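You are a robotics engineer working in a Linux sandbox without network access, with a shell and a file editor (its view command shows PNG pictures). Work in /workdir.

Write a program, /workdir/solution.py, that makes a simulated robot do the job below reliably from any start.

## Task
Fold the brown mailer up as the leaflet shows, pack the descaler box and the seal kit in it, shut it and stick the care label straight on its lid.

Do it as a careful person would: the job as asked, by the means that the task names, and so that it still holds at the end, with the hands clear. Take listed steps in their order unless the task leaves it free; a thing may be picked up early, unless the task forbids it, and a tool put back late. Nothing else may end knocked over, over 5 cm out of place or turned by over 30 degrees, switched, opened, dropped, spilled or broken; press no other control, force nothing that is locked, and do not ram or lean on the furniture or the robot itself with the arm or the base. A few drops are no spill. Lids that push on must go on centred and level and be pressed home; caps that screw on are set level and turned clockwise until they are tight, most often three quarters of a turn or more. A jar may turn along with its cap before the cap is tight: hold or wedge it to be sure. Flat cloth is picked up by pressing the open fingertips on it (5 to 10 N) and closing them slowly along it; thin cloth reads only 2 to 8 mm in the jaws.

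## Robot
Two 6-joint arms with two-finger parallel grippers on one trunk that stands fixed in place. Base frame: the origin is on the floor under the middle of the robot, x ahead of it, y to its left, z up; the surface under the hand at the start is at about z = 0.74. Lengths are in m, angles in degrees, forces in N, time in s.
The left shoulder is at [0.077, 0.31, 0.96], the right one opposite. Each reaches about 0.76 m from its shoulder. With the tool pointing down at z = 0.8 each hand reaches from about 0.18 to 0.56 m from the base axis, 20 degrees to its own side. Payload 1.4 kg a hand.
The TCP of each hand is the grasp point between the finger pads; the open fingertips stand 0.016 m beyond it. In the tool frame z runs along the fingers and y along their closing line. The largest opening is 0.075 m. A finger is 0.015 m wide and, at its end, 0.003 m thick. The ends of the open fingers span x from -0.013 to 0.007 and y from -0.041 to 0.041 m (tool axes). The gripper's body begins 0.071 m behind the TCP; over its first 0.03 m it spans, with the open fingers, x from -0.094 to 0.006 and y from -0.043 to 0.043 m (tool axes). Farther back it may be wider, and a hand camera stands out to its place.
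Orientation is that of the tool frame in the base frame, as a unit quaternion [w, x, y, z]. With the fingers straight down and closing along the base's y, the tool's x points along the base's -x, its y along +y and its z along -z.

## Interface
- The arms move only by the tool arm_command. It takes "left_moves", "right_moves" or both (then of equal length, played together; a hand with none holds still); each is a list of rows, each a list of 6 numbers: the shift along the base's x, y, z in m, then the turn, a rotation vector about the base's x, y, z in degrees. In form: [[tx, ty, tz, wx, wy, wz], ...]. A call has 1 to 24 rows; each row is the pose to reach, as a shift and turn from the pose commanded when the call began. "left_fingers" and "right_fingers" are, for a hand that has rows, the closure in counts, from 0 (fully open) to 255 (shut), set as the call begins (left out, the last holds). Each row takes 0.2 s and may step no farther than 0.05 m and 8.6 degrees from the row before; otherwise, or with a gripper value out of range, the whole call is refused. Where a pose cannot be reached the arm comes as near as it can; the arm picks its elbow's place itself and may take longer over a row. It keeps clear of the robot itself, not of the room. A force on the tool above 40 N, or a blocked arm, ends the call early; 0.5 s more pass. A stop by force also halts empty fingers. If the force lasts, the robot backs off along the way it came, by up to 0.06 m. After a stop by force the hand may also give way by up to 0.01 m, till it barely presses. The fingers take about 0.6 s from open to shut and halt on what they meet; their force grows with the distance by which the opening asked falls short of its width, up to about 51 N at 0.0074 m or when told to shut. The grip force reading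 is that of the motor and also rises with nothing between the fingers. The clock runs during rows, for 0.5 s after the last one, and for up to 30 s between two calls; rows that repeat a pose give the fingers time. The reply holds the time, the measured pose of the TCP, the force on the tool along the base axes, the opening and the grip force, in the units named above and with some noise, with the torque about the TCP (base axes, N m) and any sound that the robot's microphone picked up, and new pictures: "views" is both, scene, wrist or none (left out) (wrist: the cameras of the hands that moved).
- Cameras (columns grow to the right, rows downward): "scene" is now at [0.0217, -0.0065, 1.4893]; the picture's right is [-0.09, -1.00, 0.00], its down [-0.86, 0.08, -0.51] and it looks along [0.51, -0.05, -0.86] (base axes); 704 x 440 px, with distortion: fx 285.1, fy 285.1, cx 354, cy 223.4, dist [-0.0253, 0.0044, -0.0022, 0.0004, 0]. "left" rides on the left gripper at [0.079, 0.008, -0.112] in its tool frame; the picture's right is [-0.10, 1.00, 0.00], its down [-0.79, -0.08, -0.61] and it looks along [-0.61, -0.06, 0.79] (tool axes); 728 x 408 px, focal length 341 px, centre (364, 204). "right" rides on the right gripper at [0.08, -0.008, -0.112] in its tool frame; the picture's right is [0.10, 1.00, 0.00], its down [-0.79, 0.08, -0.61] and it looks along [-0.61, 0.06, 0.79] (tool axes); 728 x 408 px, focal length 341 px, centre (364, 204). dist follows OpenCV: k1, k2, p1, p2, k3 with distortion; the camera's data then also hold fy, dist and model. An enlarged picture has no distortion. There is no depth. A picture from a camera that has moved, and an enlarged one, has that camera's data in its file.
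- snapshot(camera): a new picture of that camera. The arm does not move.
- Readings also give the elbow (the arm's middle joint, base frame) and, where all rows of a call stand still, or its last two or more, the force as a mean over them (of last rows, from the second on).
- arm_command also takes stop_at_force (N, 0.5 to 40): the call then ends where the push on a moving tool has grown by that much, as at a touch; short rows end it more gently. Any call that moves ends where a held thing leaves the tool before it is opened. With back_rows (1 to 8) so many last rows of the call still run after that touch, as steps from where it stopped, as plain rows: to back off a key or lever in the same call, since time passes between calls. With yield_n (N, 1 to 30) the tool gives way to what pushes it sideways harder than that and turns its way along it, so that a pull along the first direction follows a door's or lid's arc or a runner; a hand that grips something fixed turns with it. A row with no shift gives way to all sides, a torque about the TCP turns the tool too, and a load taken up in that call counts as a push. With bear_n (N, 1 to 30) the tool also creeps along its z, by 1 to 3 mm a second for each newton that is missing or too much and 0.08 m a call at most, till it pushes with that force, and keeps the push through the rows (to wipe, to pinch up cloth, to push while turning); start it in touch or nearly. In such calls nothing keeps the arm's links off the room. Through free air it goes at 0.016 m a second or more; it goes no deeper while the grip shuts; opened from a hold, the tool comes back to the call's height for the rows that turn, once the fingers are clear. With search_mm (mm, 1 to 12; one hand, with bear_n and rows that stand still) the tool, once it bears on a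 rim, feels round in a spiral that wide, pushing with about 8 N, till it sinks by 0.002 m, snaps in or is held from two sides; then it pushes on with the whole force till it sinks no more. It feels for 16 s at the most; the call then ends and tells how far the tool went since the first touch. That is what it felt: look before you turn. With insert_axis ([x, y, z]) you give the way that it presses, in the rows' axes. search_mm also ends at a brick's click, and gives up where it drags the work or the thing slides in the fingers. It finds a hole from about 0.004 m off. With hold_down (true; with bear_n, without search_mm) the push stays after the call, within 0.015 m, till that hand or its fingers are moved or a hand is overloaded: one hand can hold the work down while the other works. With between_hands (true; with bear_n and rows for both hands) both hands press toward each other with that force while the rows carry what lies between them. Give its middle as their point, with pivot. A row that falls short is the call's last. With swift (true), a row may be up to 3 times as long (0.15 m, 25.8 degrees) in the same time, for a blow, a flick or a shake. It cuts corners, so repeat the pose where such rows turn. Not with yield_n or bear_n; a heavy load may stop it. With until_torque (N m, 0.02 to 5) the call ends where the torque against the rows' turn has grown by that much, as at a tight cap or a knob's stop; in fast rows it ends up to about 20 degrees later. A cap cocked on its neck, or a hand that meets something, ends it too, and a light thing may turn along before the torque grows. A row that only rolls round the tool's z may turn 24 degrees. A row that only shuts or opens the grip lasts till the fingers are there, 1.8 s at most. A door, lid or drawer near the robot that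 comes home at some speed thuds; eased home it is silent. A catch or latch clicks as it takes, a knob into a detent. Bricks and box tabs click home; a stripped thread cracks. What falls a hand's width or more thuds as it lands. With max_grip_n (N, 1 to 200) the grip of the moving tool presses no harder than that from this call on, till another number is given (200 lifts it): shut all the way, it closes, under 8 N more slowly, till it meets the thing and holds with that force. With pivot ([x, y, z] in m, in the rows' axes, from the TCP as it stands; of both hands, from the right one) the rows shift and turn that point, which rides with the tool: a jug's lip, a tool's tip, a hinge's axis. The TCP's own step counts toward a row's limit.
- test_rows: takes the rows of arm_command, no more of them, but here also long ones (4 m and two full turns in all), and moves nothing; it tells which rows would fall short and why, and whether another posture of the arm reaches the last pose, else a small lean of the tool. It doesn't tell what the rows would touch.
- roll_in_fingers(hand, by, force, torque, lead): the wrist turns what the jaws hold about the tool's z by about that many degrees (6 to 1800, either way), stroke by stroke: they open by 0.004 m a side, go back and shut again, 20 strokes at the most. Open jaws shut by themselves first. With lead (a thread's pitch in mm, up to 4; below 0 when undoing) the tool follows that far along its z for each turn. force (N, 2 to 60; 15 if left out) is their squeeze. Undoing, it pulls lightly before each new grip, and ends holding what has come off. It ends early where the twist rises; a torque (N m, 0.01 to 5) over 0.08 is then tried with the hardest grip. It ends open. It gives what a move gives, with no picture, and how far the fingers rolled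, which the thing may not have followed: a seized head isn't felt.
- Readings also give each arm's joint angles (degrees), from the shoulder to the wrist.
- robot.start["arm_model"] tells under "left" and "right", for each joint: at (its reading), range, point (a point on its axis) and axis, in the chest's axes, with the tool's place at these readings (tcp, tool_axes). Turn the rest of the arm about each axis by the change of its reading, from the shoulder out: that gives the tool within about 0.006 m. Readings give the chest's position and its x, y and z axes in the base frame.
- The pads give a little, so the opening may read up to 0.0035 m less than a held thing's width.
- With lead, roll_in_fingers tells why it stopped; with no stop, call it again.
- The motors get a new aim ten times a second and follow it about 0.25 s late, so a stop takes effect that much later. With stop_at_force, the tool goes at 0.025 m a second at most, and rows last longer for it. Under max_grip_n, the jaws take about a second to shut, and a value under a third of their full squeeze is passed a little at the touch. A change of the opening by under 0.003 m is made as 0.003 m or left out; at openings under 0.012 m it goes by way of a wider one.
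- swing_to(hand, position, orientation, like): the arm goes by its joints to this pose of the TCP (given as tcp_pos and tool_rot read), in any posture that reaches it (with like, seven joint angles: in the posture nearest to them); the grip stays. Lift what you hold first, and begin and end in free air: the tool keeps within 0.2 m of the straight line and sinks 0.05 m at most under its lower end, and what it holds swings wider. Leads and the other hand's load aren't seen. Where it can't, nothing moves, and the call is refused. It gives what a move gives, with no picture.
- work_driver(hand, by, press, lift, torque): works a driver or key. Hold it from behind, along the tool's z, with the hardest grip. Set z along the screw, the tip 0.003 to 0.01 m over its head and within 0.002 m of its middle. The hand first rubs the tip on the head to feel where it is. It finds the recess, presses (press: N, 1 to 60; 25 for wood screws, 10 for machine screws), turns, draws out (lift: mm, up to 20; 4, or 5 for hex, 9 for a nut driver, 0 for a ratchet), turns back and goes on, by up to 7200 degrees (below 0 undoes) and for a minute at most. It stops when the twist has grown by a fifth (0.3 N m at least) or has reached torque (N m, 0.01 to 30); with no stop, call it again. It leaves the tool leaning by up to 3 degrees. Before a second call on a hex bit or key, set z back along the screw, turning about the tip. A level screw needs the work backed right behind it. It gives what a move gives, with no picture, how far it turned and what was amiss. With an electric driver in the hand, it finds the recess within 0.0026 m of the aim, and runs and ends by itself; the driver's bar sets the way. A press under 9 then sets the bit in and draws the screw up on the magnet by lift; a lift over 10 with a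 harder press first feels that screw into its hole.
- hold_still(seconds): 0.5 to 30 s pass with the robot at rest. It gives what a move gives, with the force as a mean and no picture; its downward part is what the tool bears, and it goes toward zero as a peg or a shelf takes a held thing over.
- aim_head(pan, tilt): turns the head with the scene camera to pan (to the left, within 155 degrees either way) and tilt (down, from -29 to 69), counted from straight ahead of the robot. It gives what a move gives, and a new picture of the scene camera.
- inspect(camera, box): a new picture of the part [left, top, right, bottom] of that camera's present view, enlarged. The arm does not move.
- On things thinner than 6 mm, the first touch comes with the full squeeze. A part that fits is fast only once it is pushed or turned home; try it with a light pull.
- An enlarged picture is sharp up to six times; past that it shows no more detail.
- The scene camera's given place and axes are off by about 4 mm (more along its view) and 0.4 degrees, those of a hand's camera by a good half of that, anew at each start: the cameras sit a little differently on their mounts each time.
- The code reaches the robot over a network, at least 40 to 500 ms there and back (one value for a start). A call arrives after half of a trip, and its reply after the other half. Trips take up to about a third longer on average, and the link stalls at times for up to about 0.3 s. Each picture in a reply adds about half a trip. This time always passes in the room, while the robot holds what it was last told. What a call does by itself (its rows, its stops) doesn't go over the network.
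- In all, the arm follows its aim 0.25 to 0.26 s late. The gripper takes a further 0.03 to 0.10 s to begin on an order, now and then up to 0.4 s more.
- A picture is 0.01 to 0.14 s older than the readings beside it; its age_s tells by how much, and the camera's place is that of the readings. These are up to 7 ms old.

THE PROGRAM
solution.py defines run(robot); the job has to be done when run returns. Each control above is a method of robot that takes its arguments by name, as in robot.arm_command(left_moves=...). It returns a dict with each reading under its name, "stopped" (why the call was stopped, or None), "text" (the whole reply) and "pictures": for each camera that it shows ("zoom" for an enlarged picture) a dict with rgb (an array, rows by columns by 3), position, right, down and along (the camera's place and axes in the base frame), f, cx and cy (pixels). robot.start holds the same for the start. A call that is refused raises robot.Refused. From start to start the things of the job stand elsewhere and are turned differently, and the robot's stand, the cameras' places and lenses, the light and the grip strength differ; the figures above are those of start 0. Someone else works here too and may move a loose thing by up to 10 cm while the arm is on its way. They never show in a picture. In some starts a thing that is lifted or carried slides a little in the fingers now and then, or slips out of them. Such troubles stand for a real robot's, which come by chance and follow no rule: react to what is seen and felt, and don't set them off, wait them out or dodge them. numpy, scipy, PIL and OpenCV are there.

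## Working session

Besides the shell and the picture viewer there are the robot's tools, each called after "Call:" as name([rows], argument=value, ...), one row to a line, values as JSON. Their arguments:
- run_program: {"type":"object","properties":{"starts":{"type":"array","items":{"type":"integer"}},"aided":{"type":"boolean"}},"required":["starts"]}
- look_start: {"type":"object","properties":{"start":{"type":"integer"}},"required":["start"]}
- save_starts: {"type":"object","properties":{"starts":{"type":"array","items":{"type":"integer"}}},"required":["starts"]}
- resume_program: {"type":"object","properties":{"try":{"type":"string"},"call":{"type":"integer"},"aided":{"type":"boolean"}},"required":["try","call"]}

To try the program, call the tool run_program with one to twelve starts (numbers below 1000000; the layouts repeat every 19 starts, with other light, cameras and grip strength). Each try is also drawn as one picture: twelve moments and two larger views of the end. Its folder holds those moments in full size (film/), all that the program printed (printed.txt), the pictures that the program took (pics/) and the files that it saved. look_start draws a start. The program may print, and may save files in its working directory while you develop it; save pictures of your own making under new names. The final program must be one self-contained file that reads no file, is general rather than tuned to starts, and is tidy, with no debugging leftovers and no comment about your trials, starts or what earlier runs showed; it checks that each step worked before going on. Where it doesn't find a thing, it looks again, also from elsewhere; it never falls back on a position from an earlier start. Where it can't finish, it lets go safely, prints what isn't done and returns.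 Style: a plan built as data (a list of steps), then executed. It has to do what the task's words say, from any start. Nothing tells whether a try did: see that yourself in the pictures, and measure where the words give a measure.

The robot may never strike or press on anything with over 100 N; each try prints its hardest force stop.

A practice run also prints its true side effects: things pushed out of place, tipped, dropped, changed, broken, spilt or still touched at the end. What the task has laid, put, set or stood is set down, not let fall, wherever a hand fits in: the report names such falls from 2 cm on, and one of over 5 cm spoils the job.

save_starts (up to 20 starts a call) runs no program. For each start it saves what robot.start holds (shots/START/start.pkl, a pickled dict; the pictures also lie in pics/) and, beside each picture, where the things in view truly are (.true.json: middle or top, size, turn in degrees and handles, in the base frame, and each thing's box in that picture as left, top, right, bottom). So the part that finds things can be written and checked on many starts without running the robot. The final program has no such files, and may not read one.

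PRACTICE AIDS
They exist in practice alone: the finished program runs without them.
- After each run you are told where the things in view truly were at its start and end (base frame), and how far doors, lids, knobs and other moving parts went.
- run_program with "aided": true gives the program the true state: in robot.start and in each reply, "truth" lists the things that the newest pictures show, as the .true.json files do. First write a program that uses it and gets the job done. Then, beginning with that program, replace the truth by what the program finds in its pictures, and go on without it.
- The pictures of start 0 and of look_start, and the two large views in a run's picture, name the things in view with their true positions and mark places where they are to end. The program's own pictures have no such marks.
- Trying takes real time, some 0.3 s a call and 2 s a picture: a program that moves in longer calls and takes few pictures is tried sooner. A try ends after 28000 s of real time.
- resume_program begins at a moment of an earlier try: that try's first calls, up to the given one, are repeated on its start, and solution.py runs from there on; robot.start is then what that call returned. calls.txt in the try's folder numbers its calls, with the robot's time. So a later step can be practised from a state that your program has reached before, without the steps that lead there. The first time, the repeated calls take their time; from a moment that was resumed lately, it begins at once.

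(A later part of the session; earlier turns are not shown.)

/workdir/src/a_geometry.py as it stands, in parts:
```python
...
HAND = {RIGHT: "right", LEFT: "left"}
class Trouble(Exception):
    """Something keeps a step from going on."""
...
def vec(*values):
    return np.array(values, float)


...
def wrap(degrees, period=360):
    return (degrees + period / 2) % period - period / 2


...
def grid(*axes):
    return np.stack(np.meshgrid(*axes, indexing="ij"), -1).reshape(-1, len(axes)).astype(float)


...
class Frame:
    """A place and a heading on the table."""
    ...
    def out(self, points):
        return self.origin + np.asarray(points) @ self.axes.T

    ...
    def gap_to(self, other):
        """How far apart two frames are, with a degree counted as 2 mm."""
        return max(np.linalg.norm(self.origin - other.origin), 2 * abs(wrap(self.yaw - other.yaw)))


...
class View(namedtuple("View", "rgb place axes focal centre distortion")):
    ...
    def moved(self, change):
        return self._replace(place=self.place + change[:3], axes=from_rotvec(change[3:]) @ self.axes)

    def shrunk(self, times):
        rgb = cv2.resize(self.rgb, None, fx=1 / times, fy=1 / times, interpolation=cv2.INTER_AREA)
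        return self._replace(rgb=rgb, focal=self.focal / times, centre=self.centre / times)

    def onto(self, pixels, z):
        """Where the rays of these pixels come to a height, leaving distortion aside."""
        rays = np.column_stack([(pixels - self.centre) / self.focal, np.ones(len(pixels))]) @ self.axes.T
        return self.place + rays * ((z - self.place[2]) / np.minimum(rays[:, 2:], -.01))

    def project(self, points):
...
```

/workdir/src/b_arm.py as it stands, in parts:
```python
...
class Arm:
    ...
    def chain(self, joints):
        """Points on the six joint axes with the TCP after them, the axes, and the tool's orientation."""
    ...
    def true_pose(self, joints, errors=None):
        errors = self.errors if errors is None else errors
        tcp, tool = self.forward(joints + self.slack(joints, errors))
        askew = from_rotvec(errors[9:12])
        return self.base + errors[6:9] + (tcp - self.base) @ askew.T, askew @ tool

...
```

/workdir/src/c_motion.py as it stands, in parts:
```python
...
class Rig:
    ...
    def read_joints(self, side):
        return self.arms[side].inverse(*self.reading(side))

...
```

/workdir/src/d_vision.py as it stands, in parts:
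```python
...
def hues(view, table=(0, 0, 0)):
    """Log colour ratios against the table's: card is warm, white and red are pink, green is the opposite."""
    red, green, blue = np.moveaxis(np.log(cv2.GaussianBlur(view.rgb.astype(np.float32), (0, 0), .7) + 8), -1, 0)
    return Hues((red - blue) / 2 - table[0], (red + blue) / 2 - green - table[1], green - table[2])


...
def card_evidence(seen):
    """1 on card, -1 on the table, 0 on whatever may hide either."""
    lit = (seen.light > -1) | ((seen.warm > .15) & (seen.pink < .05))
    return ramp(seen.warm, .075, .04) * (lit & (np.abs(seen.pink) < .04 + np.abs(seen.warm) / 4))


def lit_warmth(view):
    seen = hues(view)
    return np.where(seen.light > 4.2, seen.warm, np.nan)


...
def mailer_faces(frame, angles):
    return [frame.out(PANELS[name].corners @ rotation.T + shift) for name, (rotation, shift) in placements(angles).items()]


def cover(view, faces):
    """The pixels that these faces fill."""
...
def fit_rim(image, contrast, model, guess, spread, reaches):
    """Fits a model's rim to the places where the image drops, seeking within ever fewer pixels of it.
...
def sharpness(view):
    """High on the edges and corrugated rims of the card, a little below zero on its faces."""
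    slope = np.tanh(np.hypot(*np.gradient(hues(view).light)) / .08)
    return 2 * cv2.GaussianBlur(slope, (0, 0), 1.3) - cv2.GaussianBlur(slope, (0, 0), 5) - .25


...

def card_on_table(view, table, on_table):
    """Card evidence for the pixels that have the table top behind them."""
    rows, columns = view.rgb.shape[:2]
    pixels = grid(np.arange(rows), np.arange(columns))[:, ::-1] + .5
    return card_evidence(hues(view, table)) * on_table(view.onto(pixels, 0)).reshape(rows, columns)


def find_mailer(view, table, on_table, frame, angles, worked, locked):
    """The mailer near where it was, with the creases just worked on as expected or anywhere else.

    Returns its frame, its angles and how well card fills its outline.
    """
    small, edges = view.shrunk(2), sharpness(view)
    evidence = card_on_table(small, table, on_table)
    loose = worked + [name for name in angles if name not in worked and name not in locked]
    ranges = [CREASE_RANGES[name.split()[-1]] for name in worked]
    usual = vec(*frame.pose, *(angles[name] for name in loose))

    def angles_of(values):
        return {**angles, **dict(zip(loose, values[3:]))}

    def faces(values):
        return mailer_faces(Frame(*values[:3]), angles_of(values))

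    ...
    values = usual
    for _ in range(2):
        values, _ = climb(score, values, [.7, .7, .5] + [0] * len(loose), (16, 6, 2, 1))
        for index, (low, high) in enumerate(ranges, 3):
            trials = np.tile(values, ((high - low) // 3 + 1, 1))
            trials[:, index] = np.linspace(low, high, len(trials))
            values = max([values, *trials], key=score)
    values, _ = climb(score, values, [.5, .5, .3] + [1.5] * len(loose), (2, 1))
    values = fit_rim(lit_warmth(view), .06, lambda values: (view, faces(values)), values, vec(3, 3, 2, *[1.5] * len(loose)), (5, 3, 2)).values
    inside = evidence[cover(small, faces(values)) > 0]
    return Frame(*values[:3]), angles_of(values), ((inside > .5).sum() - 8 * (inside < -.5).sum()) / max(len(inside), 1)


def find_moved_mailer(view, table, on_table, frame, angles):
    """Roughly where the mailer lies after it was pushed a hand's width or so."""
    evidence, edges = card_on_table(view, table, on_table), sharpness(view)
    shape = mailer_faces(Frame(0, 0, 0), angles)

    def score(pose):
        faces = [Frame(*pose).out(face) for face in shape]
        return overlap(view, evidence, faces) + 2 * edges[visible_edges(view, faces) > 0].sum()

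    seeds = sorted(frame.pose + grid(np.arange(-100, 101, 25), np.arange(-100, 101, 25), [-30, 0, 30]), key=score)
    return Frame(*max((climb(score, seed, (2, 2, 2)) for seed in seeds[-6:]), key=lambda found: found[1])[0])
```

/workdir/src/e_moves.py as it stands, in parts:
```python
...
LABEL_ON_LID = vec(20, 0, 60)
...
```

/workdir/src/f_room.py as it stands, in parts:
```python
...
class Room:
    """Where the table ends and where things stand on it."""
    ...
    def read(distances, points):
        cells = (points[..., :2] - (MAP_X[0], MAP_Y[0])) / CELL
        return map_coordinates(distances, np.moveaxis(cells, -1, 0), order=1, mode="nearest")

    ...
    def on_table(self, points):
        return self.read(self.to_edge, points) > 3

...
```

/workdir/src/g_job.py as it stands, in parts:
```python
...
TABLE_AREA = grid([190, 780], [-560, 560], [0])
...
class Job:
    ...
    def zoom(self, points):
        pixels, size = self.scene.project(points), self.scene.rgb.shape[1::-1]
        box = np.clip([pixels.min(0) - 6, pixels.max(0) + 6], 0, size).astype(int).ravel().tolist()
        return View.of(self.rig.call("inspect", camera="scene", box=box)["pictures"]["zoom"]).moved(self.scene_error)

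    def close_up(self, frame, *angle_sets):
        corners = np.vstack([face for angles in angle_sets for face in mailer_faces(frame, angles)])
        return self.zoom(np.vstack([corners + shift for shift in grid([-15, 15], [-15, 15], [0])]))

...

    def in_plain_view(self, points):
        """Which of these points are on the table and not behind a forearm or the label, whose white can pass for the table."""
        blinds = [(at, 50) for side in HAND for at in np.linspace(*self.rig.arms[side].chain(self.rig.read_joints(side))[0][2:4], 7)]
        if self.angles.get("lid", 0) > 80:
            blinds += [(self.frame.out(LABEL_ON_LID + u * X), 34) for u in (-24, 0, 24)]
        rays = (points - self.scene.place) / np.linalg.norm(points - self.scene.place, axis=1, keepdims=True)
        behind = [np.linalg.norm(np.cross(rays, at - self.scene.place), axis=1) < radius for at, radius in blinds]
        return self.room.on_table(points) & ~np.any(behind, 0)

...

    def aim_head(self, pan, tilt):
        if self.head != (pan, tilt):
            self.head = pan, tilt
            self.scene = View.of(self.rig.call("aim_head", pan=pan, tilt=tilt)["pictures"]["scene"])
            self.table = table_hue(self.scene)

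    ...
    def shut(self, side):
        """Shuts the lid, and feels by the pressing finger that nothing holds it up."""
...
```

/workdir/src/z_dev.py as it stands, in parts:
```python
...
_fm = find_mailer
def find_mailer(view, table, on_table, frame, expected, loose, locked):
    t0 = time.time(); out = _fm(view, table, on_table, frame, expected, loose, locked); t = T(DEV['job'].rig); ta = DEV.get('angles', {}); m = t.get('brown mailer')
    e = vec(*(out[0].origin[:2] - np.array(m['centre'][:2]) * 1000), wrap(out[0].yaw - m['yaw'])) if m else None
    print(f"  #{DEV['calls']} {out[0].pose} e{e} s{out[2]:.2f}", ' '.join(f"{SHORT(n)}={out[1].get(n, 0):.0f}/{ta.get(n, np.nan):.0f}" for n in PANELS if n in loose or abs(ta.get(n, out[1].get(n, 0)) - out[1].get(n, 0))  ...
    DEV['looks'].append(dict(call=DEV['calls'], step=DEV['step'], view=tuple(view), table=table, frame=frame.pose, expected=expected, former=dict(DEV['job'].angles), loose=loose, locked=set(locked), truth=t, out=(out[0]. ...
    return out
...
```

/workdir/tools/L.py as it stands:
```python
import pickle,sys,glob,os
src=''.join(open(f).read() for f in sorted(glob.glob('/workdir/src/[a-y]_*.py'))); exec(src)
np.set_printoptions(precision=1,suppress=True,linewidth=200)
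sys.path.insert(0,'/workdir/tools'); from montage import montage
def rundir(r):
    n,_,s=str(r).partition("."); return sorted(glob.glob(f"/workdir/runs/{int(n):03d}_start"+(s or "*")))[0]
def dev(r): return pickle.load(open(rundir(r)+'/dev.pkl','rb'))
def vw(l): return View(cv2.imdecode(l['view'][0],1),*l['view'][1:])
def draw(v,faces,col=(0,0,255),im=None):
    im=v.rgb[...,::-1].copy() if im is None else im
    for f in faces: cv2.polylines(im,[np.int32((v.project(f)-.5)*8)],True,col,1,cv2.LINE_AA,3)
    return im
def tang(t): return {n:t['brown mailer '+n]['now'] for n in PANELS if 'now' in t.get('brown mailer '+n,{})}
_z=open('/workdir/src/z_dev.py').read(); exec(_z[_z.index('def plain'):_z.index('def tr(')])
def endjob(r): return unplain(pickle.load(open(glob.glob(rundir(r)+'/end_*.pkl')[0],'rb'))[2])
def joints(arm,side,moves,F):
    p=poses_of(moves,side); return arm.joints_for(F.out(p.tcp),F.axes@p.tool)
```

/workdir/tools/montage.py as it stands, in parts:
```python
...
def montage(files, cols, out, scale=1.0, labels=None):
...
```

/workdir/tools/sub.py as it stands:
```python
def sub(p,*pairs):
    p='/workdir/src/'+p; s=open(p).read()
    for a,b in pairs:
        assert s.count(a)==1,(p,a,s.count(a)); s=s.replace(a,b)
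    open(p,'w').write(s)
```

View /workdir/scratch/m.png

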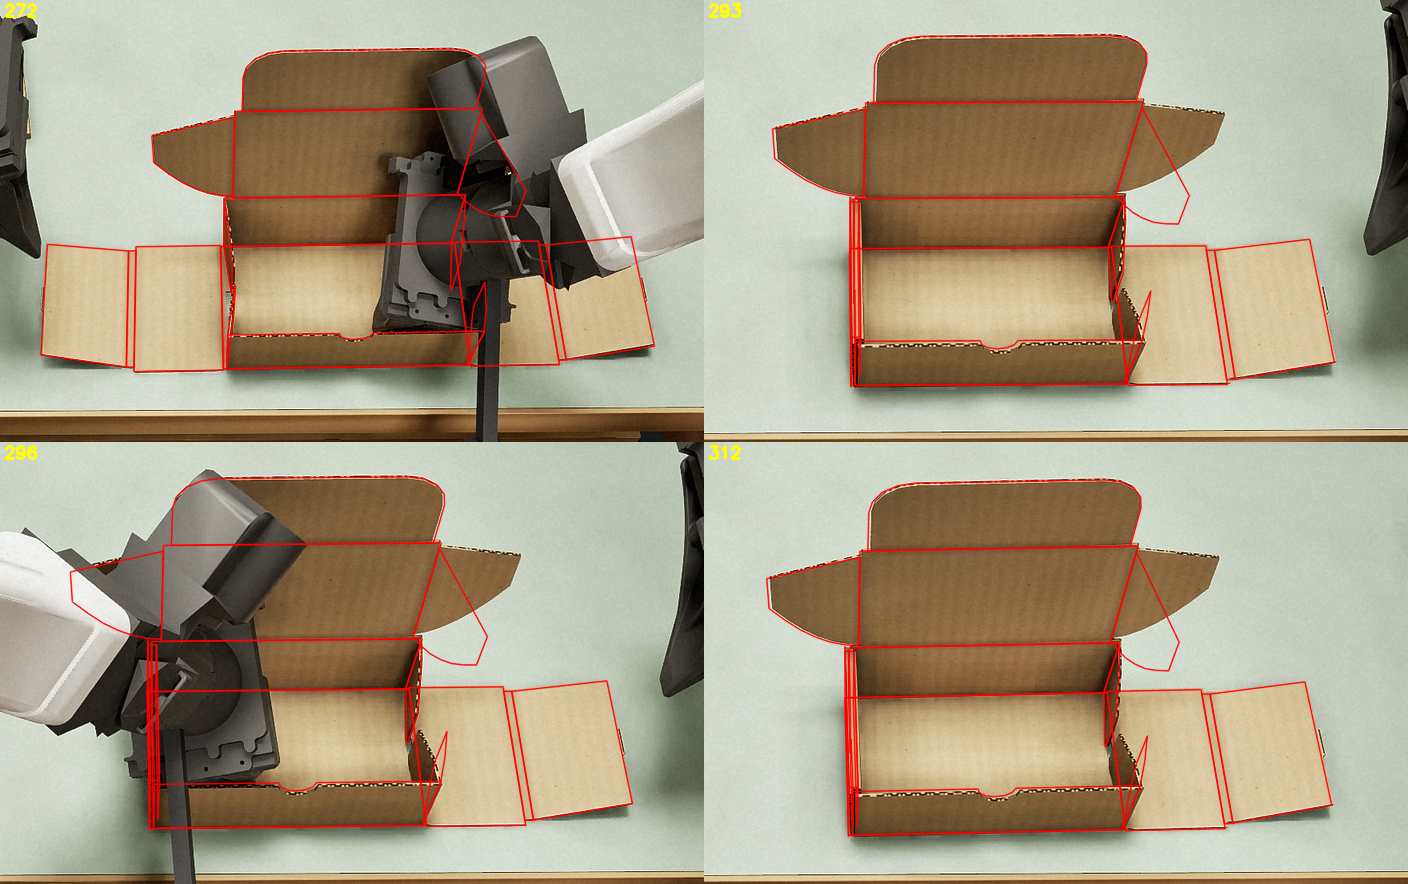

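```bash
cd /workdir; cat src/b_arm.py; cat scratch/t_est.py; cat tools/sub.py
```

```text
# ---------------------------------------------------------------- the arms

SHOULDER_OFFSET, UPPER_ARM, FOREARM, WRIST = 20, 264, vec(245, 0, 60), 74
ELBOW_STRAIGHT = -np.degrees(np.arctan2(FOREARM[0], FOREARM[2]))
TOOL_AT_ZERO = np.column_stack([-Z, Y, X])
WRIST_TO_TCP = vec(43.9, 0, 166.4)
FINGERTIP = vec(.5, 0, 16)
LINK_MASSES = vec(1.47, .98, .47, .4, .6)
JOINT_STIFFNESS = vec(80, 80, 80, 20, 10, 10) * 1000
JOINT_FRICTION = vec(.14, .4, .24, .33, .22, .18)
# An arm's errors: joint offsets, the shoulder's shift and turn, the camera's, and four joints' sag.
USUAL_ERRORS = np.r_[np.zeros(18), .05, .08, .35, .3]
ERROR_SPREAD = vec(.7, .7, .7, 2, 2, 2.5, 8, 8, 5, .6, .6, .6, 2, 2, 2, .22, .22, .22, .06, .08, .35, .3)
Sighting = namedtuple("Sighting", "joints mount_place mount_axes place axes weight")


class Arm:
    """Kinematics of one arm, as its motors read it and as its hand camera shows it to be."""

    def __init__(self, side, start):
        model = start["arm_model"][HAND[side]]
        chest = np.array(start["chest position"]) * 1000 - TABLE_TOP
        self.base = chest + np.array(model["point"][0]) * (1000, 1000, 0)
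        ranges = np.delete(np.array(model["range"]), 2, 0) - vec(0, 0, 90, 0, 90, 0)[:, None]
        self.low, self.high = np.sort(ranges * vec(side, 1, 1, 1, side, side)[:, None]).T
        self.low[2] = max(self.low[2], ELBOW_STRAIGHT + 5)
        self.errors = USUAL_ERRORS
        self.sightings = []

    def chain(self, joints):
        """Points on the six joint axes with the TCP after them, the axes, and the tool's orientation."""
        yaw, shoulder, elbow, pitch, swing, roll = np.moveaxis(joints, -1, 0)
        plane = turn(Z, yaw)
        wrist = plane @ turn(Y, shoulder + elbow + pitch)
        tool = wrist @ turn(Z, -swing) @ turn(X, roll) @ TOOL_AT_ZERO
        links = [np.broadcast_to(self.base, tool.shape[:-1]), plane @ X * SHOULDER_OFFSET,
                 plane @ turn(Y, shoulder) @ Z * UPPER_ARM, plane @ turn(Y, shoulder + elbow) @ FOREARM,
                 wrist @ X * WRIST, np.zeros(tool.shape[:-1]), tool @ WRIST_TO_TCP]
        axes = [plane @ Z, plane @ Y, plane @ Y, plane @ Y, -wrist @ Z, tool @ Z]
        return np.cumsum(links, 0), np.array(axes), tool

    def forward(self, joints):
        points, _, tool = self.chain(joints)
        return points[-1], tool

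    def inverse(self, tcp, tool):
        """Joint angles for poses of the TCP; nan where they are out of reach."""
        wrist = tcp - tool @ WRIST_TO_TCP - self.base
        yaw = heading(wrist)
        rest = turn(Z, -yaw) @ tool @ TOOL_AT_ZERO.T
        swing = np.arcsin(np.clip(-rest[..., 1, 0], -1, 1))
        slope = np.arctan2(-rest[..., 2, 0], rest[..., 0, 0])
        roll = np.arctan2(-rest[..., 1, 2], rest[..., 1, 1])
        out = np.hypot(wrist[..., 0], wrist[..., 1]) - SHOULDER_OFFSET - WRIST * np.cos(slope)
        up = wrist[..., 2] + WRIST * np.sin(slope)
        forearm = np.linalg.norm(FOREARM)
        cosine = (out ** 2 + up ** 2 - UPPER_ARM ** 2 - forearm ** 2) / (2 * UPPER_ARM * forearm)
        bend = np.arccos(np.where(np.abs(cosine) < 1, cosine, np.nan))
        shoulder = np.arctan2(out, up) - np.arctan2(forearm * np.sin(bend), UPPER_ARM + forearm * cosine)
        elbow = bend + np.radians(ELBOW_STRAIGHT)
        return np.stack([yaw, *np.degrees([shoulder, elbow, wrap(slope - shoulder - elbow, 2 * np.pi), swing, roll])], -1)

    def margin(self, joints):
        """Roughly how far the hand can go on before a joint is at its limit or the arm is stretched out."""
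        to_limit = 3 * np.minimum(joints - self.low, self.high - joints).min(-1)
        to_stretch = (UPPER_ARM + np.linalg.norm(FOREARM)) / 8 * np.radians(joints[..., 2] - ELBOW_STRAIGHT) ** 2
        return np.nan_to_num(np.minimum(to_limit, to_stretch), nan=-270)

    def torques(self, joints, force, point):
        """Joint torques that push with this force at this point of the tool."""
        points, axes, tool = self.chain(joints)
        lever = points[-1] + apply(tool, point) - points[:6]
        return np.moveaxis((np.cross(lever, force) * axes).sum(-1), 0, -1)

    def slack(self, joints, errors):
        """How far each joint truly stands from its reading."""
        points, axes, tool = self.chain(joints)
        middles = [*(points[1:4] + points[2:5]) / 2, points[5], points[5] + tool @ Z * 85]
        slack = errors[:6] + 0 * joints
        for joint in (1, 2, 3, 4):
            moment = sum(np.cross(middle - points[joint], -.00981 * mass * Z)
                         for middle, mass in zip(middles[joint - 1:], LINK_MASSES[joint - 1:]))
            slack[..., joint] += errors[17 + joint] * (moment * axes[joint]).sum(-1)
        return slack

    def true_pose(self, joints, errors=None):
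        errors = self.errors if errors is None else errors
        tcp, tool = self.forward(joints + self.slack(joints, errors))
        askew = from_rotvec(errors[9:12])
        return self.base + errors[6:9] + (tcp - self.base) @ askew.T, askew @ tool

    def joints_for(self, tcp, tool):
        """The joint readings at which the TCP truly is at these poses."""
        askew = from_rotvec(self.errors[9:12])
        joints = self.inverse(self.base + (tcp - self.base - self.errors[6:9]) @ askew, askew.T @ tool)
        return joints - self.slack(joints - self.errors[:6], self.errors)

    def camera_pose(self, joints, mount_place, mount_axes, errors):
        tcp, tool = self.true_pose(joints, errors)
        return tcp + apply(tool, mount_place + errors[12:15]), tool @ from_rotvec(errors[15:18]) @ mount_axes

    def mount(self, view, joints):
        tcp, tool = self.forward(joints)
        return (view.place - tcp) @ tool, tool.T @ view.axes

    def true_view(self, view, joints):
        place, axes = self.camera_pose(joints, *self.mount(view, joints), self.errors)
        return view._replace(place=place, axes=axes)

    def sight(self, view, joints, faces):
        """Measures the camera's true pose by its picture of the flat blank, and learns from it."""
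        believed = self.true_view(view, joints)
        fit = fit_rim(lit_warmth(view), .06, lambda change: (believed.moved(change), faces), np.zeros(6),
                      vec(20, 20, 20, 4, 4, 4), (40, 25, 12, 6, 4, 3) if len(self.sightings) < 3 else (15, 8, 4, 3))
        if fit.matches < 130:
            return False
        measured = believed.moved(fit.values)
        # The arm also stands a little off in ways that no model catches, about its TCP.
        about_tcp = np.eye(6)
        about_tcp[:3, 3:] = -np.cross(np.eye(3), np.radians(self.true_pose(joints)[0] - measured.place)).T
        doubt = np.linalg.inv(fit.information) + about_tcp * vec(.5, .5, .4, .12, .12, .12) ** 2 @ about_tcp.T
        self.sightings.append(Sighting(joints, *self.mount(view, joints), measured.place, measured.axes,
                                       np.linalg.inv(np.linalg.cholesky(doubt))))
        self.learn()
        return True

    def learn(self):
        """Fits the arm's errors to the camera poses that were measured."""
        seen = Sighting(*map(np.array, zip(*self.sightings)))

        def misfit(errors):
            place, axes = self.camera_pose(seen.joints, seen.mount_place, seen.mount_axes, errors)
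            off = np.hstack([place - seen.place, to_rotvec(axes @ seen.axes.transpose(0, 2, 1))])
            return np.r_[(errors - USUAL_ERRORS) / ERROR_SPREAD, apply(seen.weight, off).ravel()]

        self.errors = least_squares(misfit, self.errors, loss="soft_l1", f_scale=2, max_nfev=15).x


exec(open('/workdir/tools/L.py').read())
import time; from multiprocessing import Pool
cv2.setNumThreads(1)
SHORT=lambda n:''.join(w[0] for w in n.split()) if ' ' in n else n
def rng(n):
    for k,v in (('ear',(-40,130)),('wing',(-30,130)),('inner',(0,45)),('wall',(0,115)),('tuck',(-5,115)),('lid',(-20,95))):
        if k in n: return v
NEG=0
def work(run):
    D=dev(run); out=[]; acc={}; log=iter(D['log']); n=0; base=None; last=None; room=None
    for l in D['looks']:
        while n<l['call']:
            try: n,_,_,_,r,_,_=next(log)
            except StopIteration: break
            acc.update(tang({x['name']:x for x in r.get('truth') or []}))
        m=l['truth'].get('brown mailer')
        if not m or 'locked' not in l: continue
        e0=vec(*(l['out'][0][:2]-np.array(m['centre'][:2])*1000),wrap(l['out'][0][2]-m['yaw']))
        if not l['expected'] : base=e0; continue
        if room is None:
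            rs=D.get('rooms') or dev({'0':'78.0','14':'68.14','5':'78.5'}[rundir(run).split('start')[1]])['rooms']; q=rs[-1]
            room=Room(vw(q),q['table'],mailer_faces(Frame(*q['frame']),{}),[],None)
        ang={**l['expected']}
        for k in ang:
            if k not in l['loose'] and k not in l['locked'] and k in acc and abs(acc[k]-ang[k])>30: ang[k]=acc[k]
        if NEG:
            if not l['loose'] or not last: last=(l,dict(acc)); continue
            cur=(l,dict(acc)); pl,pacc=last; last=cur
            f,a,b=find_mailer(vw(pl),l['table'],lambda p:room.read(room.to_edge,p)>3,Frame(*l['frame']),ang,l['loose'],l['locked'])
            out.append(dict(run=run,call=l['call'],step=l['step'],e=np.zeros(3),e0=np.zeros(3),base=np.zeros(3),bare=b,t=0,ang={k:(a[k],l['expected'][k],pacc.get(k,0)) for k in l['loose']})); continue
        t0=time.time(); f,a,b=find_mailer(vw(l),l['table'],lambda p:room.read(room.to_edge,p)>3,Frame(*l['frame']),ang,l['loose'],l['locked'])
        e=vec(*(f.origin[:2]-np.array(m['centre'][:2])*1000),wrap(f.yaw-m['yaw']))
        out.append(dict(run=run,call=l['call'],step=l['step'],e=e,e0=e0,base=base,bare=b,t=time.time()-t0,ang={k:(a[k],l['out'][1][k],acc.get(k,np.nan)) for k in l['loose']}))
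    return out
if __name__=='__main__':
    runs=[a for a in sys.argv[1:] if '=' not in a]
    for a in sys.argv[1:]:
        if '=' in a: exec(a)
    R=sum(Pool(2).map(work,runs),[])
    pickle.dump(R,open('/workdir/scratch/est.pkl','wb'))
    for r in R:
        bad={k:v for k,v in r['ang'].items() if abs(v[0]-v[2])>(12 if 'inner' in k else 6)}
        de=r['e']-r['base'] if r['base'] is not None else np.zeros(3)
        if bad or r['bare']<.5 or np.abs(de).max()>2.5: print(r['run'],r['call'],r['step'][:24],f"bare {r['bare']:.2f}",de,' '.join(f'{SHORT(k)}={v[0]:.0f}({v[1]:.0f})/{v[2]:.0f}' for k,v in bad.items()))
    for tag,sel in (('early',lambda s:not any(w in s for w in ('roll','pack','in the left lid','in the right lid','tuck','shut','label'))),('late',lambda s:any(w in s for w in ('roll','pack','in the left lid','in the right lid','tuck','shut','label')))):
        for key in ('e','e0'):
            E=np.array([r[key]-r['base'] for r in R if r['base'] is not None and sel(r['step'])]); print(tag,key,len(E),np.round(E.mean(0),1),np.round(E.std(0),1))
    print(len(R),'time',np.mean([r['t'] for r in R]))
def sub(p,*pairs):
    p='/workdir/src/'+p; s=open(p).read()
    for a,b in pairs:
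        assert s.count(a)==1,(p,a,s.count(a)); s=s.replace(a,b)
    open(p,'w').write(s)
```

```bash
cd /workdir; cp -r src scratch/src_bak_092; python3 - <<'E'
exec(open('tools/sub.py').read())
sub('b_arm.py',
("""Sighting = namedtuple(""","""# Balls that roughly fill a hand: their middles in the tool's frame, and their radii.
HAND_BALLS = vec((-4, 0, -5, 13), (-14, 0, -35, 27), (-10, 22, -88, 40), (-10, -22, -88, 40), (15, 0, -140, 48),
                 (72, 0, -118, 46), (-60, 0, -88, 14), (-85, 0, -88, 14))
Sighting = namedtuple("""),
("""    def camera_pose(self""","""    def balls(self, joints):
        \"\"\"Middles and radii of balls that roughly fill the forearm and the hand.\"\"\"
        tcp, tool = self.true_pose(joints)
        forearm = np.linspace(*self.chain(joints)[0][2:4], 7)
        return [(at, 50) for at in forearm] + [(tcp + tool @ ball[:3], ball[3]) for ball in HAND_BALLS]

    def camera_pose(self"""))
sub('d_vision.py',
('''def card_on_table(view, table, on_table):
    """Card evidence for the pixels that have the table top behind them."""
    rows, columns = view.rgb.shape[:2]
    pixels = grid(np.arange(rows), np.arange(columns))[:, ::-1] + .5
    return card_evidence(hues(view, table)) * on_table(view.onto(pixels, 0)).reshape(rows, columns)
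''','''def unhidden(view, balls):
    """The pixels that none of these balls hides."""
    mask = np.ones(view.rgb.shape[:2], np.uint8)
    for at, radius in balls:
        depth = (at - view.place) @ view.axes[:, 2]
        if depth > 2 * radius:
            cv2.circle(mask, np.int32(view.project(at)).tolist(), int(radius * view.focal[0] / depth), 0, -1)
    return mask


def card_on_table(view, table, on_table, balls):
    """Card evidence for the unhidden pixels that have the table top behind them."""
    rows, columns = view.rgb.shape[:2]
    pixels = grid(np.arange(rows), np.arange(columns))[:, ::-1] + .5
    return card_evidence(hues(view, table)) * unhidden(view, balls) * on_table(view.onto(pixels, 0)).reshape(rows, columns)
'''),
("def find_mailer(view, table, on_table, frame,","def find_mailer(view, table, on_table, balls, frame,"),
("""    small, edges = view.shrunk(2), sharpness(view)
    evidence = card_on_table(small, table, on_table)
""","""    small, clear = view.shrunk(2), unhidden(view, balls)
    evidence, edges = card_on_table(small, table, on_table, balls), sharpness(view) * clear
"""),
("""    values = fit_rim(lit_warmth(view), .06, lambda values: (view, faces(values)), values, vec(3, 3, 2, *[1.5] * len(loose)), (5, 3, 2)).values
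    inside = evidence[cover(small, faces(values)) > 0]
""","""    values = fit_rim(np.where(clear, lit_warmth(view), np.nan), .06, lambda values: (view, faces(values)), values,
                     vec(3, 3, 2, *[1.5] * len(loose)), (5, 3, 2)).values
    inside = evidence[cover(small, faces(values)) * unhidden(small, balls) > 0]
"""),
("def find_moved_mailer(view, table, on_table, frame,","def find_moved_mailer(view, table, on_table, balls, frame,"),
("card_on_table(view, table, on_table), sharpness(view)\n    shape","card_on_table(view, table, on_table, balls), sharpness(view) * unhidden(view, balls)\n    shape"))
s=open('src/g_job.py').read(); a=s.index('    def in_plain_view'); b=s.index('    def aim_head')
s=s[:a]+'''    def in_the_way(self):
        """Balls that stand for what may hide the card: the arms, and the label once the lid is shut."""
        balls = [ball for side in HAND for ball in self.rig.arms[side].balls(self.rig.read_joints(side))]
        return balls + [(self.frame.out(LABEL_ON_LID + u * X), 34) for u in (-24, 0, 24) if self.angles.get("lid", 0) > 80]

    def look(self, aims=()):
        """Measures where the mailer lies and how the creases stand that were meant to move; seeks it if it has been moved."""
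        expected = {**self.angles, **{name: aims[name].usual for name in aims}}
        for _ in range(4):
            before, view = self.frame, self.close_up(self.frame, self.angles, expected)
            setting = self.table, self.room.on_table, self.in_the_way(), before
            self.frame, angles, fill = find_mailer(view, *setting, expected, list(aims), self.locked)
            if fill < .3:
                self.frame = find_moved_mailer(self.zoom(TABLE_AREA), *setting, self.angles)
            elif self.frame.gap_to(before) < 15:
                self.angles = angles
                return
        raise Trouble("the mailer is not to be seen")

'''+s[b:]
open('src/g_job.py','w').write(s)
sub('z_dev.py',("def find_mailer(view, table, on_table, frame,","def find_mailer(view, table, on_table, balls, frame,"),("_fm(view, table, on_table, frame,","_fm(view, table, on_table, balls, frame,"))
E
cat > scratch/t_mask.py <<'E'
exec(open('/workdir/tools/L.py').read())
D=dev(sys.argv[1]); J=endjob(sys.argv[1]); ims=[]
for a in sys.argv[2:]:
    l=[l for l in D['looks'] if l['call']==int(a)][0]; v=vw(l); r=[x[4] for x in D['log'] if x[0]<=int(a) and 'left_tcp_pos' in x[4]][-1]; J.rig.reply=r
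    balls=[b for s in HAND for b in J.rig.arms[s].balls(J.rig.read_joints(s))]; m=unhidden(v,balls); im=v.rgb[...,::-1].copy()
    cv2.drawContours(im,cv2.findContours(m,cv2.RETR_LIST,cv2.CHAIN_APPROX_NONE)[0],-1,(0,0,255),1); ims.append(im)
montage(ims,2,'/workdir/scratch/m.png',1.0,sys.argv[2:])
E
python3 scratch/t_mask.py 92.12 272 296 254 204
```

```text
(no output)
```

View /workdir/scratch/m.png

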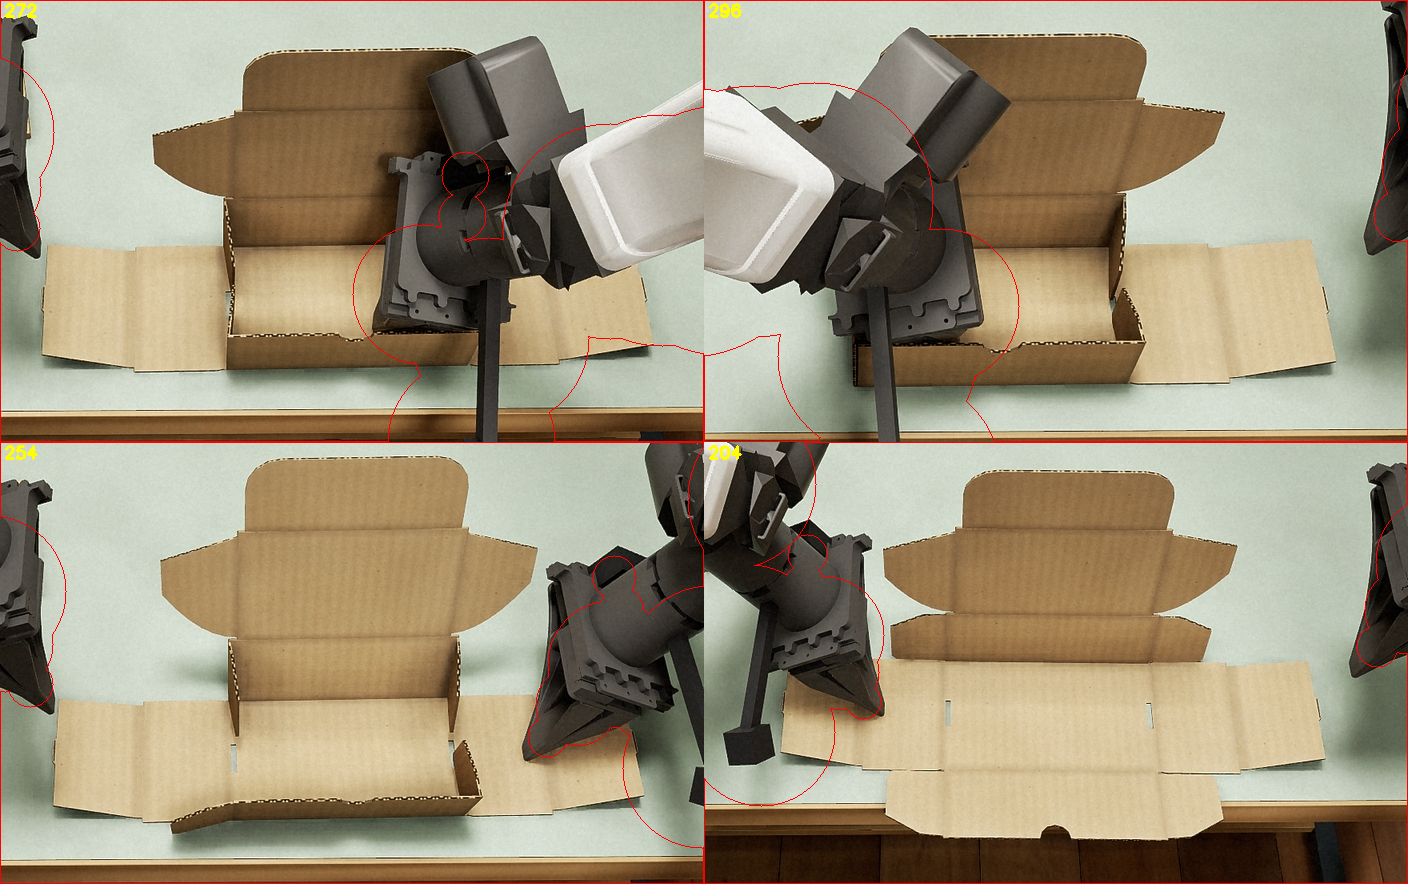

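```bash
cd /workdir; python3 - <<'E'
exec(open('tools/sub.py').read())
sub('b_arm.py',
("""HAND_BALLS = vec((-4, 0, -5, 13), (-14, 0, -35, 27), (-10, 22, -88, 40), (-10, -22, -88, 40), (15, 0, -140, 48),
                 (72, 0, -118, 46), (-60, 0, -88, 14), (-85, 0, -88, 14))""",
"""HAND_BALLS = vec((-4, 0, 2, 15), (-20, 0, -30, 30), *((x, y, -82, 36) for x in (-18, -70) for y in (-22, 22)),
                 (-44, 0, -125, 42), (-44, 0, -166, 45), (20, 0, -135, 14), (48, 0, -128, 14), (80, 0, -118, 22))"""),
("""        forearm = np.linspace(*self.chain(joints)[0][2:4], 7)
        return [(at, 50) for at in forearm] + [""","""        points, axes, _ = self.chain(joints)
        links = [*np.linspace(*points[2:4], 7), points[4], points[4] - 50 * axes[4]]
        return [(at, 50) for at in links] + ["""))
E
python3 scratch/t_mask.py 92.12 272 296 254 204
```

```text
(no output)
```

View /workdir/scratch/m.png

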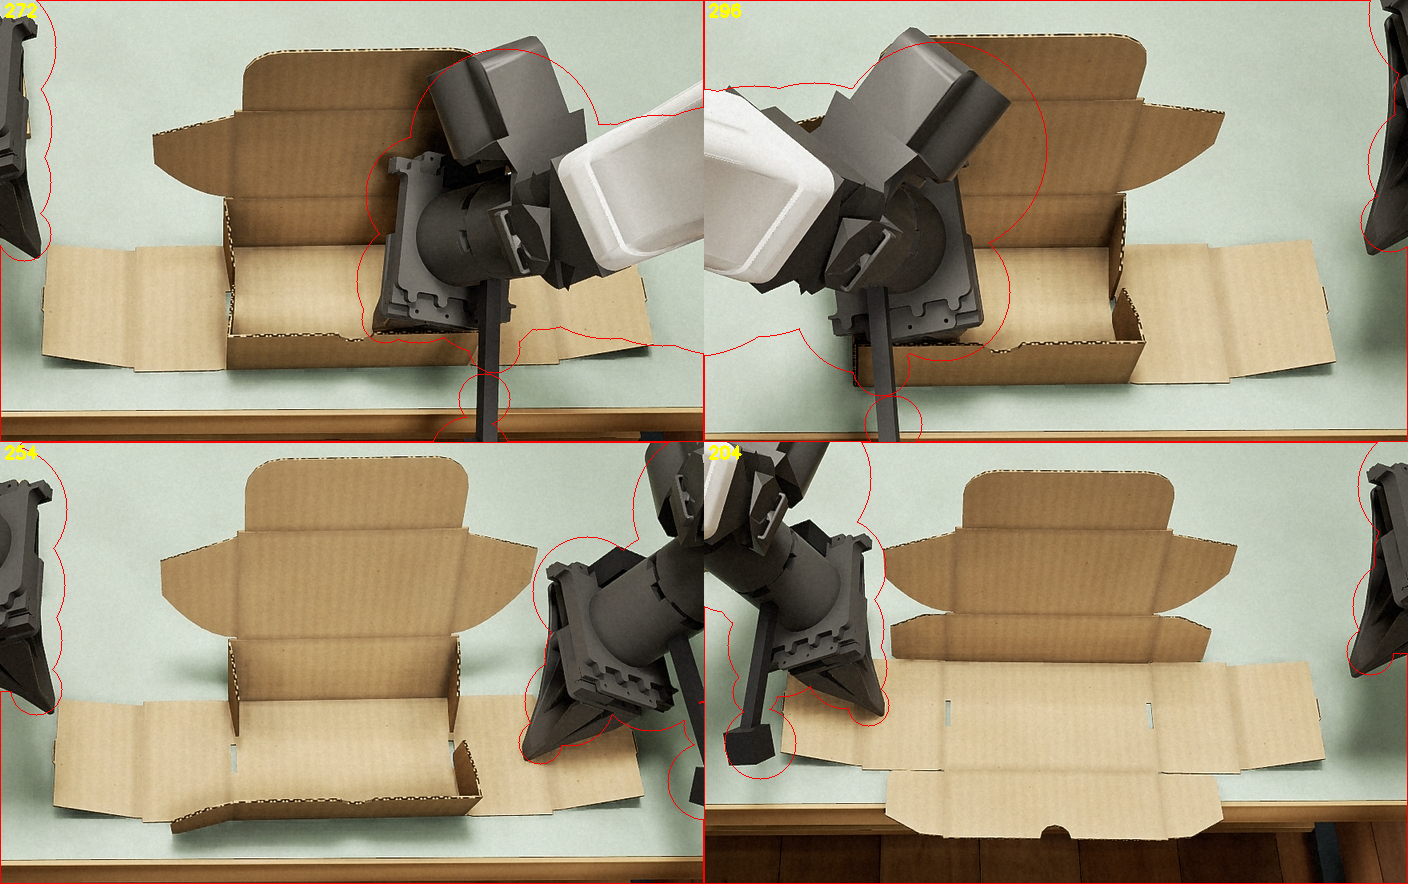

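```bash
cd /workdir; cat > scratch/t_est.py <<'E'
# t_est.py runs... : replays the stored looks in sequence with the present find_mailer
exec(open('/workdir/tools/L.py').read())
import time; from multiprocessing import Pool
cv2.setNumThreads(1)
SHORT=lambda n:''.join(w[0] for w in n.split()) if ' ' in n else n
def work(run):
    D=dev(run); J=endjob(run); out=[]; acc={}; log=iter(D['log']); n=0; base=np.zeros(3); mine={}
    q=D['rooms'][-1]; J.room=Room(vw(q),q['table'],mailer_faces(Frame(*q['frame']),{}),[],None)
    for l in D['looks']:
        while n<l['call']:
            n,_,_,_,r,_,_=next(log); acc.update(tang({x['name']:x for x in r.get('truth') or []}))
            if 'left_tcp_pos' in r: J.rig.reply=r
        m=l['truth'].get('brown mailer')
        if not m: continue
        e0=vec(*(l['out'][0][:2]-np.array(m['centre'][:2])*1000),wrap(l['out'][0][2]-m['yaw']))
        if not l['expected']: base=e0; continue
        ang={k:(v if k in l['loose'] or k in l['locked'] else mine.get(k,v)) for k,v in l['expected'].items()}
        J.frame=Frame(*l['frame']); J.angles=mine
        t0=time.time(); f,a,b=find_mailer(vw(l),l['table'],J.room.on_table,J.in_the_way(),J.frame,ang,l['loose'],l['locked']); mine=a
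        e=vec(*(f.origin[:2]-np.array(m['centre'][:2])*1000),wrap(f.yaw-m['yaw']))
        out.append(dict(run=run,call=l['call'],step=l['step'],e=e,e0=e0,base=base,bare=b,b0=l['out'][2],t=time.time()-t0,loose=l['loose'],ang={k:(a[k],l['out'][1][k],acc.get(k,np.nan)) for k in a}))
    return out
if __name__=='__main__':
    R=sum(Pool(2).map(work,sys.argv[1:]),[])
    for r in R:
        bad={k:v for k,v in r['ang'].items() if abs(v[0]-v[2])>(14 if 'inner' in k or 'top' in k else 6 if k in r['loose'] else 10)}
        de=r['e']-r['base']
        if bad or r['bare']<.6 or np.abs(de).max()>2.5: print(r['run'],r['call'],r['step'][:24],f"fill {r['bare']:.2f}({r['b0']:.2f})",de,' '.join(f'{SHORT(k)}={v[0]:.0f}({v[1]:.0f})/{v[2]:.0f}' for k,v in bad.items()))
    late=lambda s:any(w in s for w in ('roll','pack','in the left lid','in the right lid','tuck','shut','label'))
    for tag in (0,1):
        for key in ('e','e0'):
            E=np.array([r[key]-r['base'] for r in R if late(r['step'])==tag]); print(tag,key,len(E),np.round(E.mean(0),1),np.round(E.std(0),1))
    print(len(R),'time',np.mean([r['t'] for r in R]))
E
time python3 scratch/t_est.py 92.12 92.0 92.10 92.11 90.15 90.17 90.13 90.16 90.12 2>&1 | tail -70
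```

```text
92.12 241 fold in the left back ea fill 0.92(0.94) [-1.6 -0.  -0.4] fw=93(77)/77
92.0 195 raise the lid fill 0.97(0.84) [-0.5 -0.7 -0.2] rlw=20(17)/34
92.0 386 turn the left lid wing f fill 0.59(0.60) [-1.8  0.6 -0.3] 
92.0 392 fold in the left lid win fill 0.59(0.60) [-1.3 -0.3 -0.2] 
92.0 397 turn the right lid wing  fill 0.59(0.59) [-1.3 -0.9  0.1] 
92.0 406 turn the right lid wing  fill 0.57(0.57) [-1.7 -1.   0.8] 
92.0 412 fold in the right lid wi fill 0.55(0.55) [-0.5 -1.9  0.7] 
92.0 413 fold in the right lid wi fill 0.55(0.52) [-0.7 -1.9  0.6] 
92.0 415 fold in the right lid wi fill 0.58(0.58) [-0.8 -1.7  1.4] 
92.0 422 fold in the right lid wi fill 0.59(0.59) [-1.5 -1.   1.1] 
92.0 427 fold in the right lid wi fill 0.58(0.58) [-1.8 -1.6  0.9] 
92.0 433 fold in the right lid wi fill 0.56(0.56) [-1.9 -0.9  0.6] 
92.0 443 crease the tuck flap fill 0.45(0.45) [-1.3 -1.2  0.7] 
92.0 457 shut the lid fill 0.96(0.95) [ 0.6 -1.8  0.6] llw=92(92)/115 tf=115(115)/96
92.0 459 stick the label on the l fill 0.97(0.59) [ 1.3 -1.   0.8] tf=115(115)/96
92.0 473 stick the label on the l fill 0.94(0.58) [ 1.6 -1.5  0.8] lid=87(87)/75 llw=85(85)/98 tf=115(115)/101
92.0 497 press the label on fill 0.96(0.58) [ 0.8 -1.6 -0.2] llw=85(85)/98 tf=112(112)/88
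92.0 505 press the label on fill 0.96(0.58) [ 0.8 -1.5 -0.2] llw=85(85)/98 tf=114(114)/88
92.10 327 raise the lid fill 0.84(0.85) [-0.5 -0.3 -0.7] liw=20(20)/4 bw=-0(-0)/16
92.10 339 raise the lid fill 0.98(0.81) [ 1.1  0.3 -0.7] liw=20(7)/4
92.10 348 raise the lid fill 0.98(0.84) [-0.4  0.4 -0.5] liw=20(10)/4
92.11 396 turn the left lid wing f fill 0.65(0.66) [-0.9  1.1 -0. ] rlw=-18(-13)/-8
92.11 402 fold in the left lid win fill 0.64(0.65) [-0.6  1.4 -0.1] rlw=-18(-14)/-8
92.11 432 crease the tuck flap fill 0.55(0.55) [-1.  -0.7 -0.7] 
92.11 443 shut the lid fill 0.96(0.95) [-0.8 -1.  -0.7] tf=112(112)/88
92.11 445 stick the label on the l fill 0.95(0.57) [-0.8 -0.9 -0.7] tf=112(112)/88
92.11 459 stick the label on the l fill 0.96(0.58) [-0.8 -1.2 -0.6] tf=115(115)/88
92.11 483 press the label on fill 0.96(0.58) [-0.8 -1.3 -0.6] tf=115(115)/88
92.11 491 press the label on fill 0.95(0.57) [-1.2  0.9 -0.7] tf=115(115)/88
90.15 156 raise the lid fill 0.98(0.84) [ 0.  -0.6  0.3] rlw=22(21)/34
90.15 361 crease the tuck flap fill 0.56(0.57) [ 0.  -1.8  0.8] 
90.17 343 turn the left lid wing f fill 0.68(0.68) [ 0.8  1.7 -1.1] rlw=-19(-15)/-8
90.17 378 crease the tuck flap fill 0.59(0.59) [-0.8  0.2  0.5] 
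90.17 388 shut the lid fill 0.99(0.99) [ 0.4 -0.3 -0.3] lid=89(89)/76 tf=115(115)/101
90.17 390 stick the label on the l fill 0.97(0.98) [ 0.4 -0.5 -0.2] lid=89(89)/76 tf=115(115)/101
90.17 404 stick the label on the l fill 0.99(0.99) [ 0.3  0.7 -0.6] lid=89(89)/76 tf=115(115)/101
90.17 428 press the label on fill 0.98(0.82) [ 0.8 -0.5  0.2] lid=89(89)/77 tf=115(115)/100
90.17 436 press the label on fill 0.97(0.79) [ 0.1 -0.6 -0.2] tf=112(114)/88
90.17 437 press the label on fill 0.98(0.78) [-0.1 -0.4 -0.1] tf=112(114)/88
90.13 264 raise the lid fill 0.97(0.83) [-0.9  0.   0.4] rlw=23(21)/33
90.13 276 fold up the back wall fill 0.96(0.94) [0.3 1.2 1. ] lbe=-8(-8)/-15
90.13 296 fold up the front wall fill 0.87(0.85) [-1.5  1.   0.6] fw=98(93)/92
90.13 427 turn the left lid wing f fill 0.60(0.60) [-2.   1.3  0.5] 
90.13 436 turn the left lid wing f fill 0.58(0.57) [-2.4  1.2  0.4] 
90.13 442 fold in the left lid win fill 0.57(0.54) [-1.3  1.6  0.6] 
90.13 443 fold in the left lid win fill 0.58(0.55) [-1.4  2.6  0.7] 
90.13 449 fold in the left lid win fill 0.67(0.49) [-2.3  2.8 -0.2] 
90.13 450 fold in the left lid win fill 0.66(0.47) [-2.3  2.8 -0.3] 
90.13 456 fold in the left lid win fill 0.61(0.34) [-1.9  3.6  0.1] 
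90.13 457 fold in the left lid win fill 0.61(0.34) [-2.   3.6  0.1] 
90.16 216 fold in the right front  fill 0.91(0.94) [-2.   0.2  0.2] fw=119(94)/87
90.16 221 fold in the left back ea fill 0.97(0.94) [ 0.7  0.3 -0. ] fw=97(96)/87
90.16 231 fold in the left back ea fill 0.96(0.93) [ 0.3  0.5 -0.1] fw=97(97)/87
90.16 372 crease the tuck flap fill 0.60(0.62) [ 0.2 -0.2 -0.1] tf=38(38)/44
90.16 382 shut the lid fill 0.93(0.92) [ 0.7 -0.6 -0.2] lid=90(90)/77 tf=83(83)/100
90.16 384 stick the label on the l fill 0.94(0.96) [ 0.9 -0.7 -0.2] lid=90(90)/77 tf=83(83)/100
90.16 398 stick the label on the l fill 0.91(0.95) [ 0.5  0.5 -0.4] lid=88(88)/77 tf=83(83)/100
90.16 422 press the label on fill 0.93(-0.31) [0.  0.9 0.5] rlw=99(98)/111 lid=90(90)/79 tf=84(84)/99
90.16 424 press the label on fill 0.93(-0.30) [0.1 0.9 0.4] rlw=99(98)/111 lid=90(90)/79 tf=84(84)/99
90.16 426 press the label on fill 0.92(-0.32) [0.1 0.9 0.4] rlw=99(98)/111 lid=90(90)/79 tf=84(84)/99
90.16 428 press the label on fill 0.93(-0.31) [0.1 0.9 0.4] rlw=99(98)/111 lid=90(90)/79 tf=84(84)/99
90.12 163 raise the lid fill 0.87(0.64) [-0.3  0.  -0.3] rlw=22(21)/33
0 e 222 [-0.   0.1 -0. ] [0.6 0.5 0.4]
0 e0 222 [ 0.   0.1 -0.1] [0.6 0.5 0.4]
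1 e 132 [-0.2  0.1 -0. ] [1.  1.2 0.6]
1 e0 132 [-0.2  0.1 -0. ] [0.9 1.2 0.6]
354 time 0.8647673567809627
real	2m39.141s
user	5m5.699s
sys	0m1.182s
```

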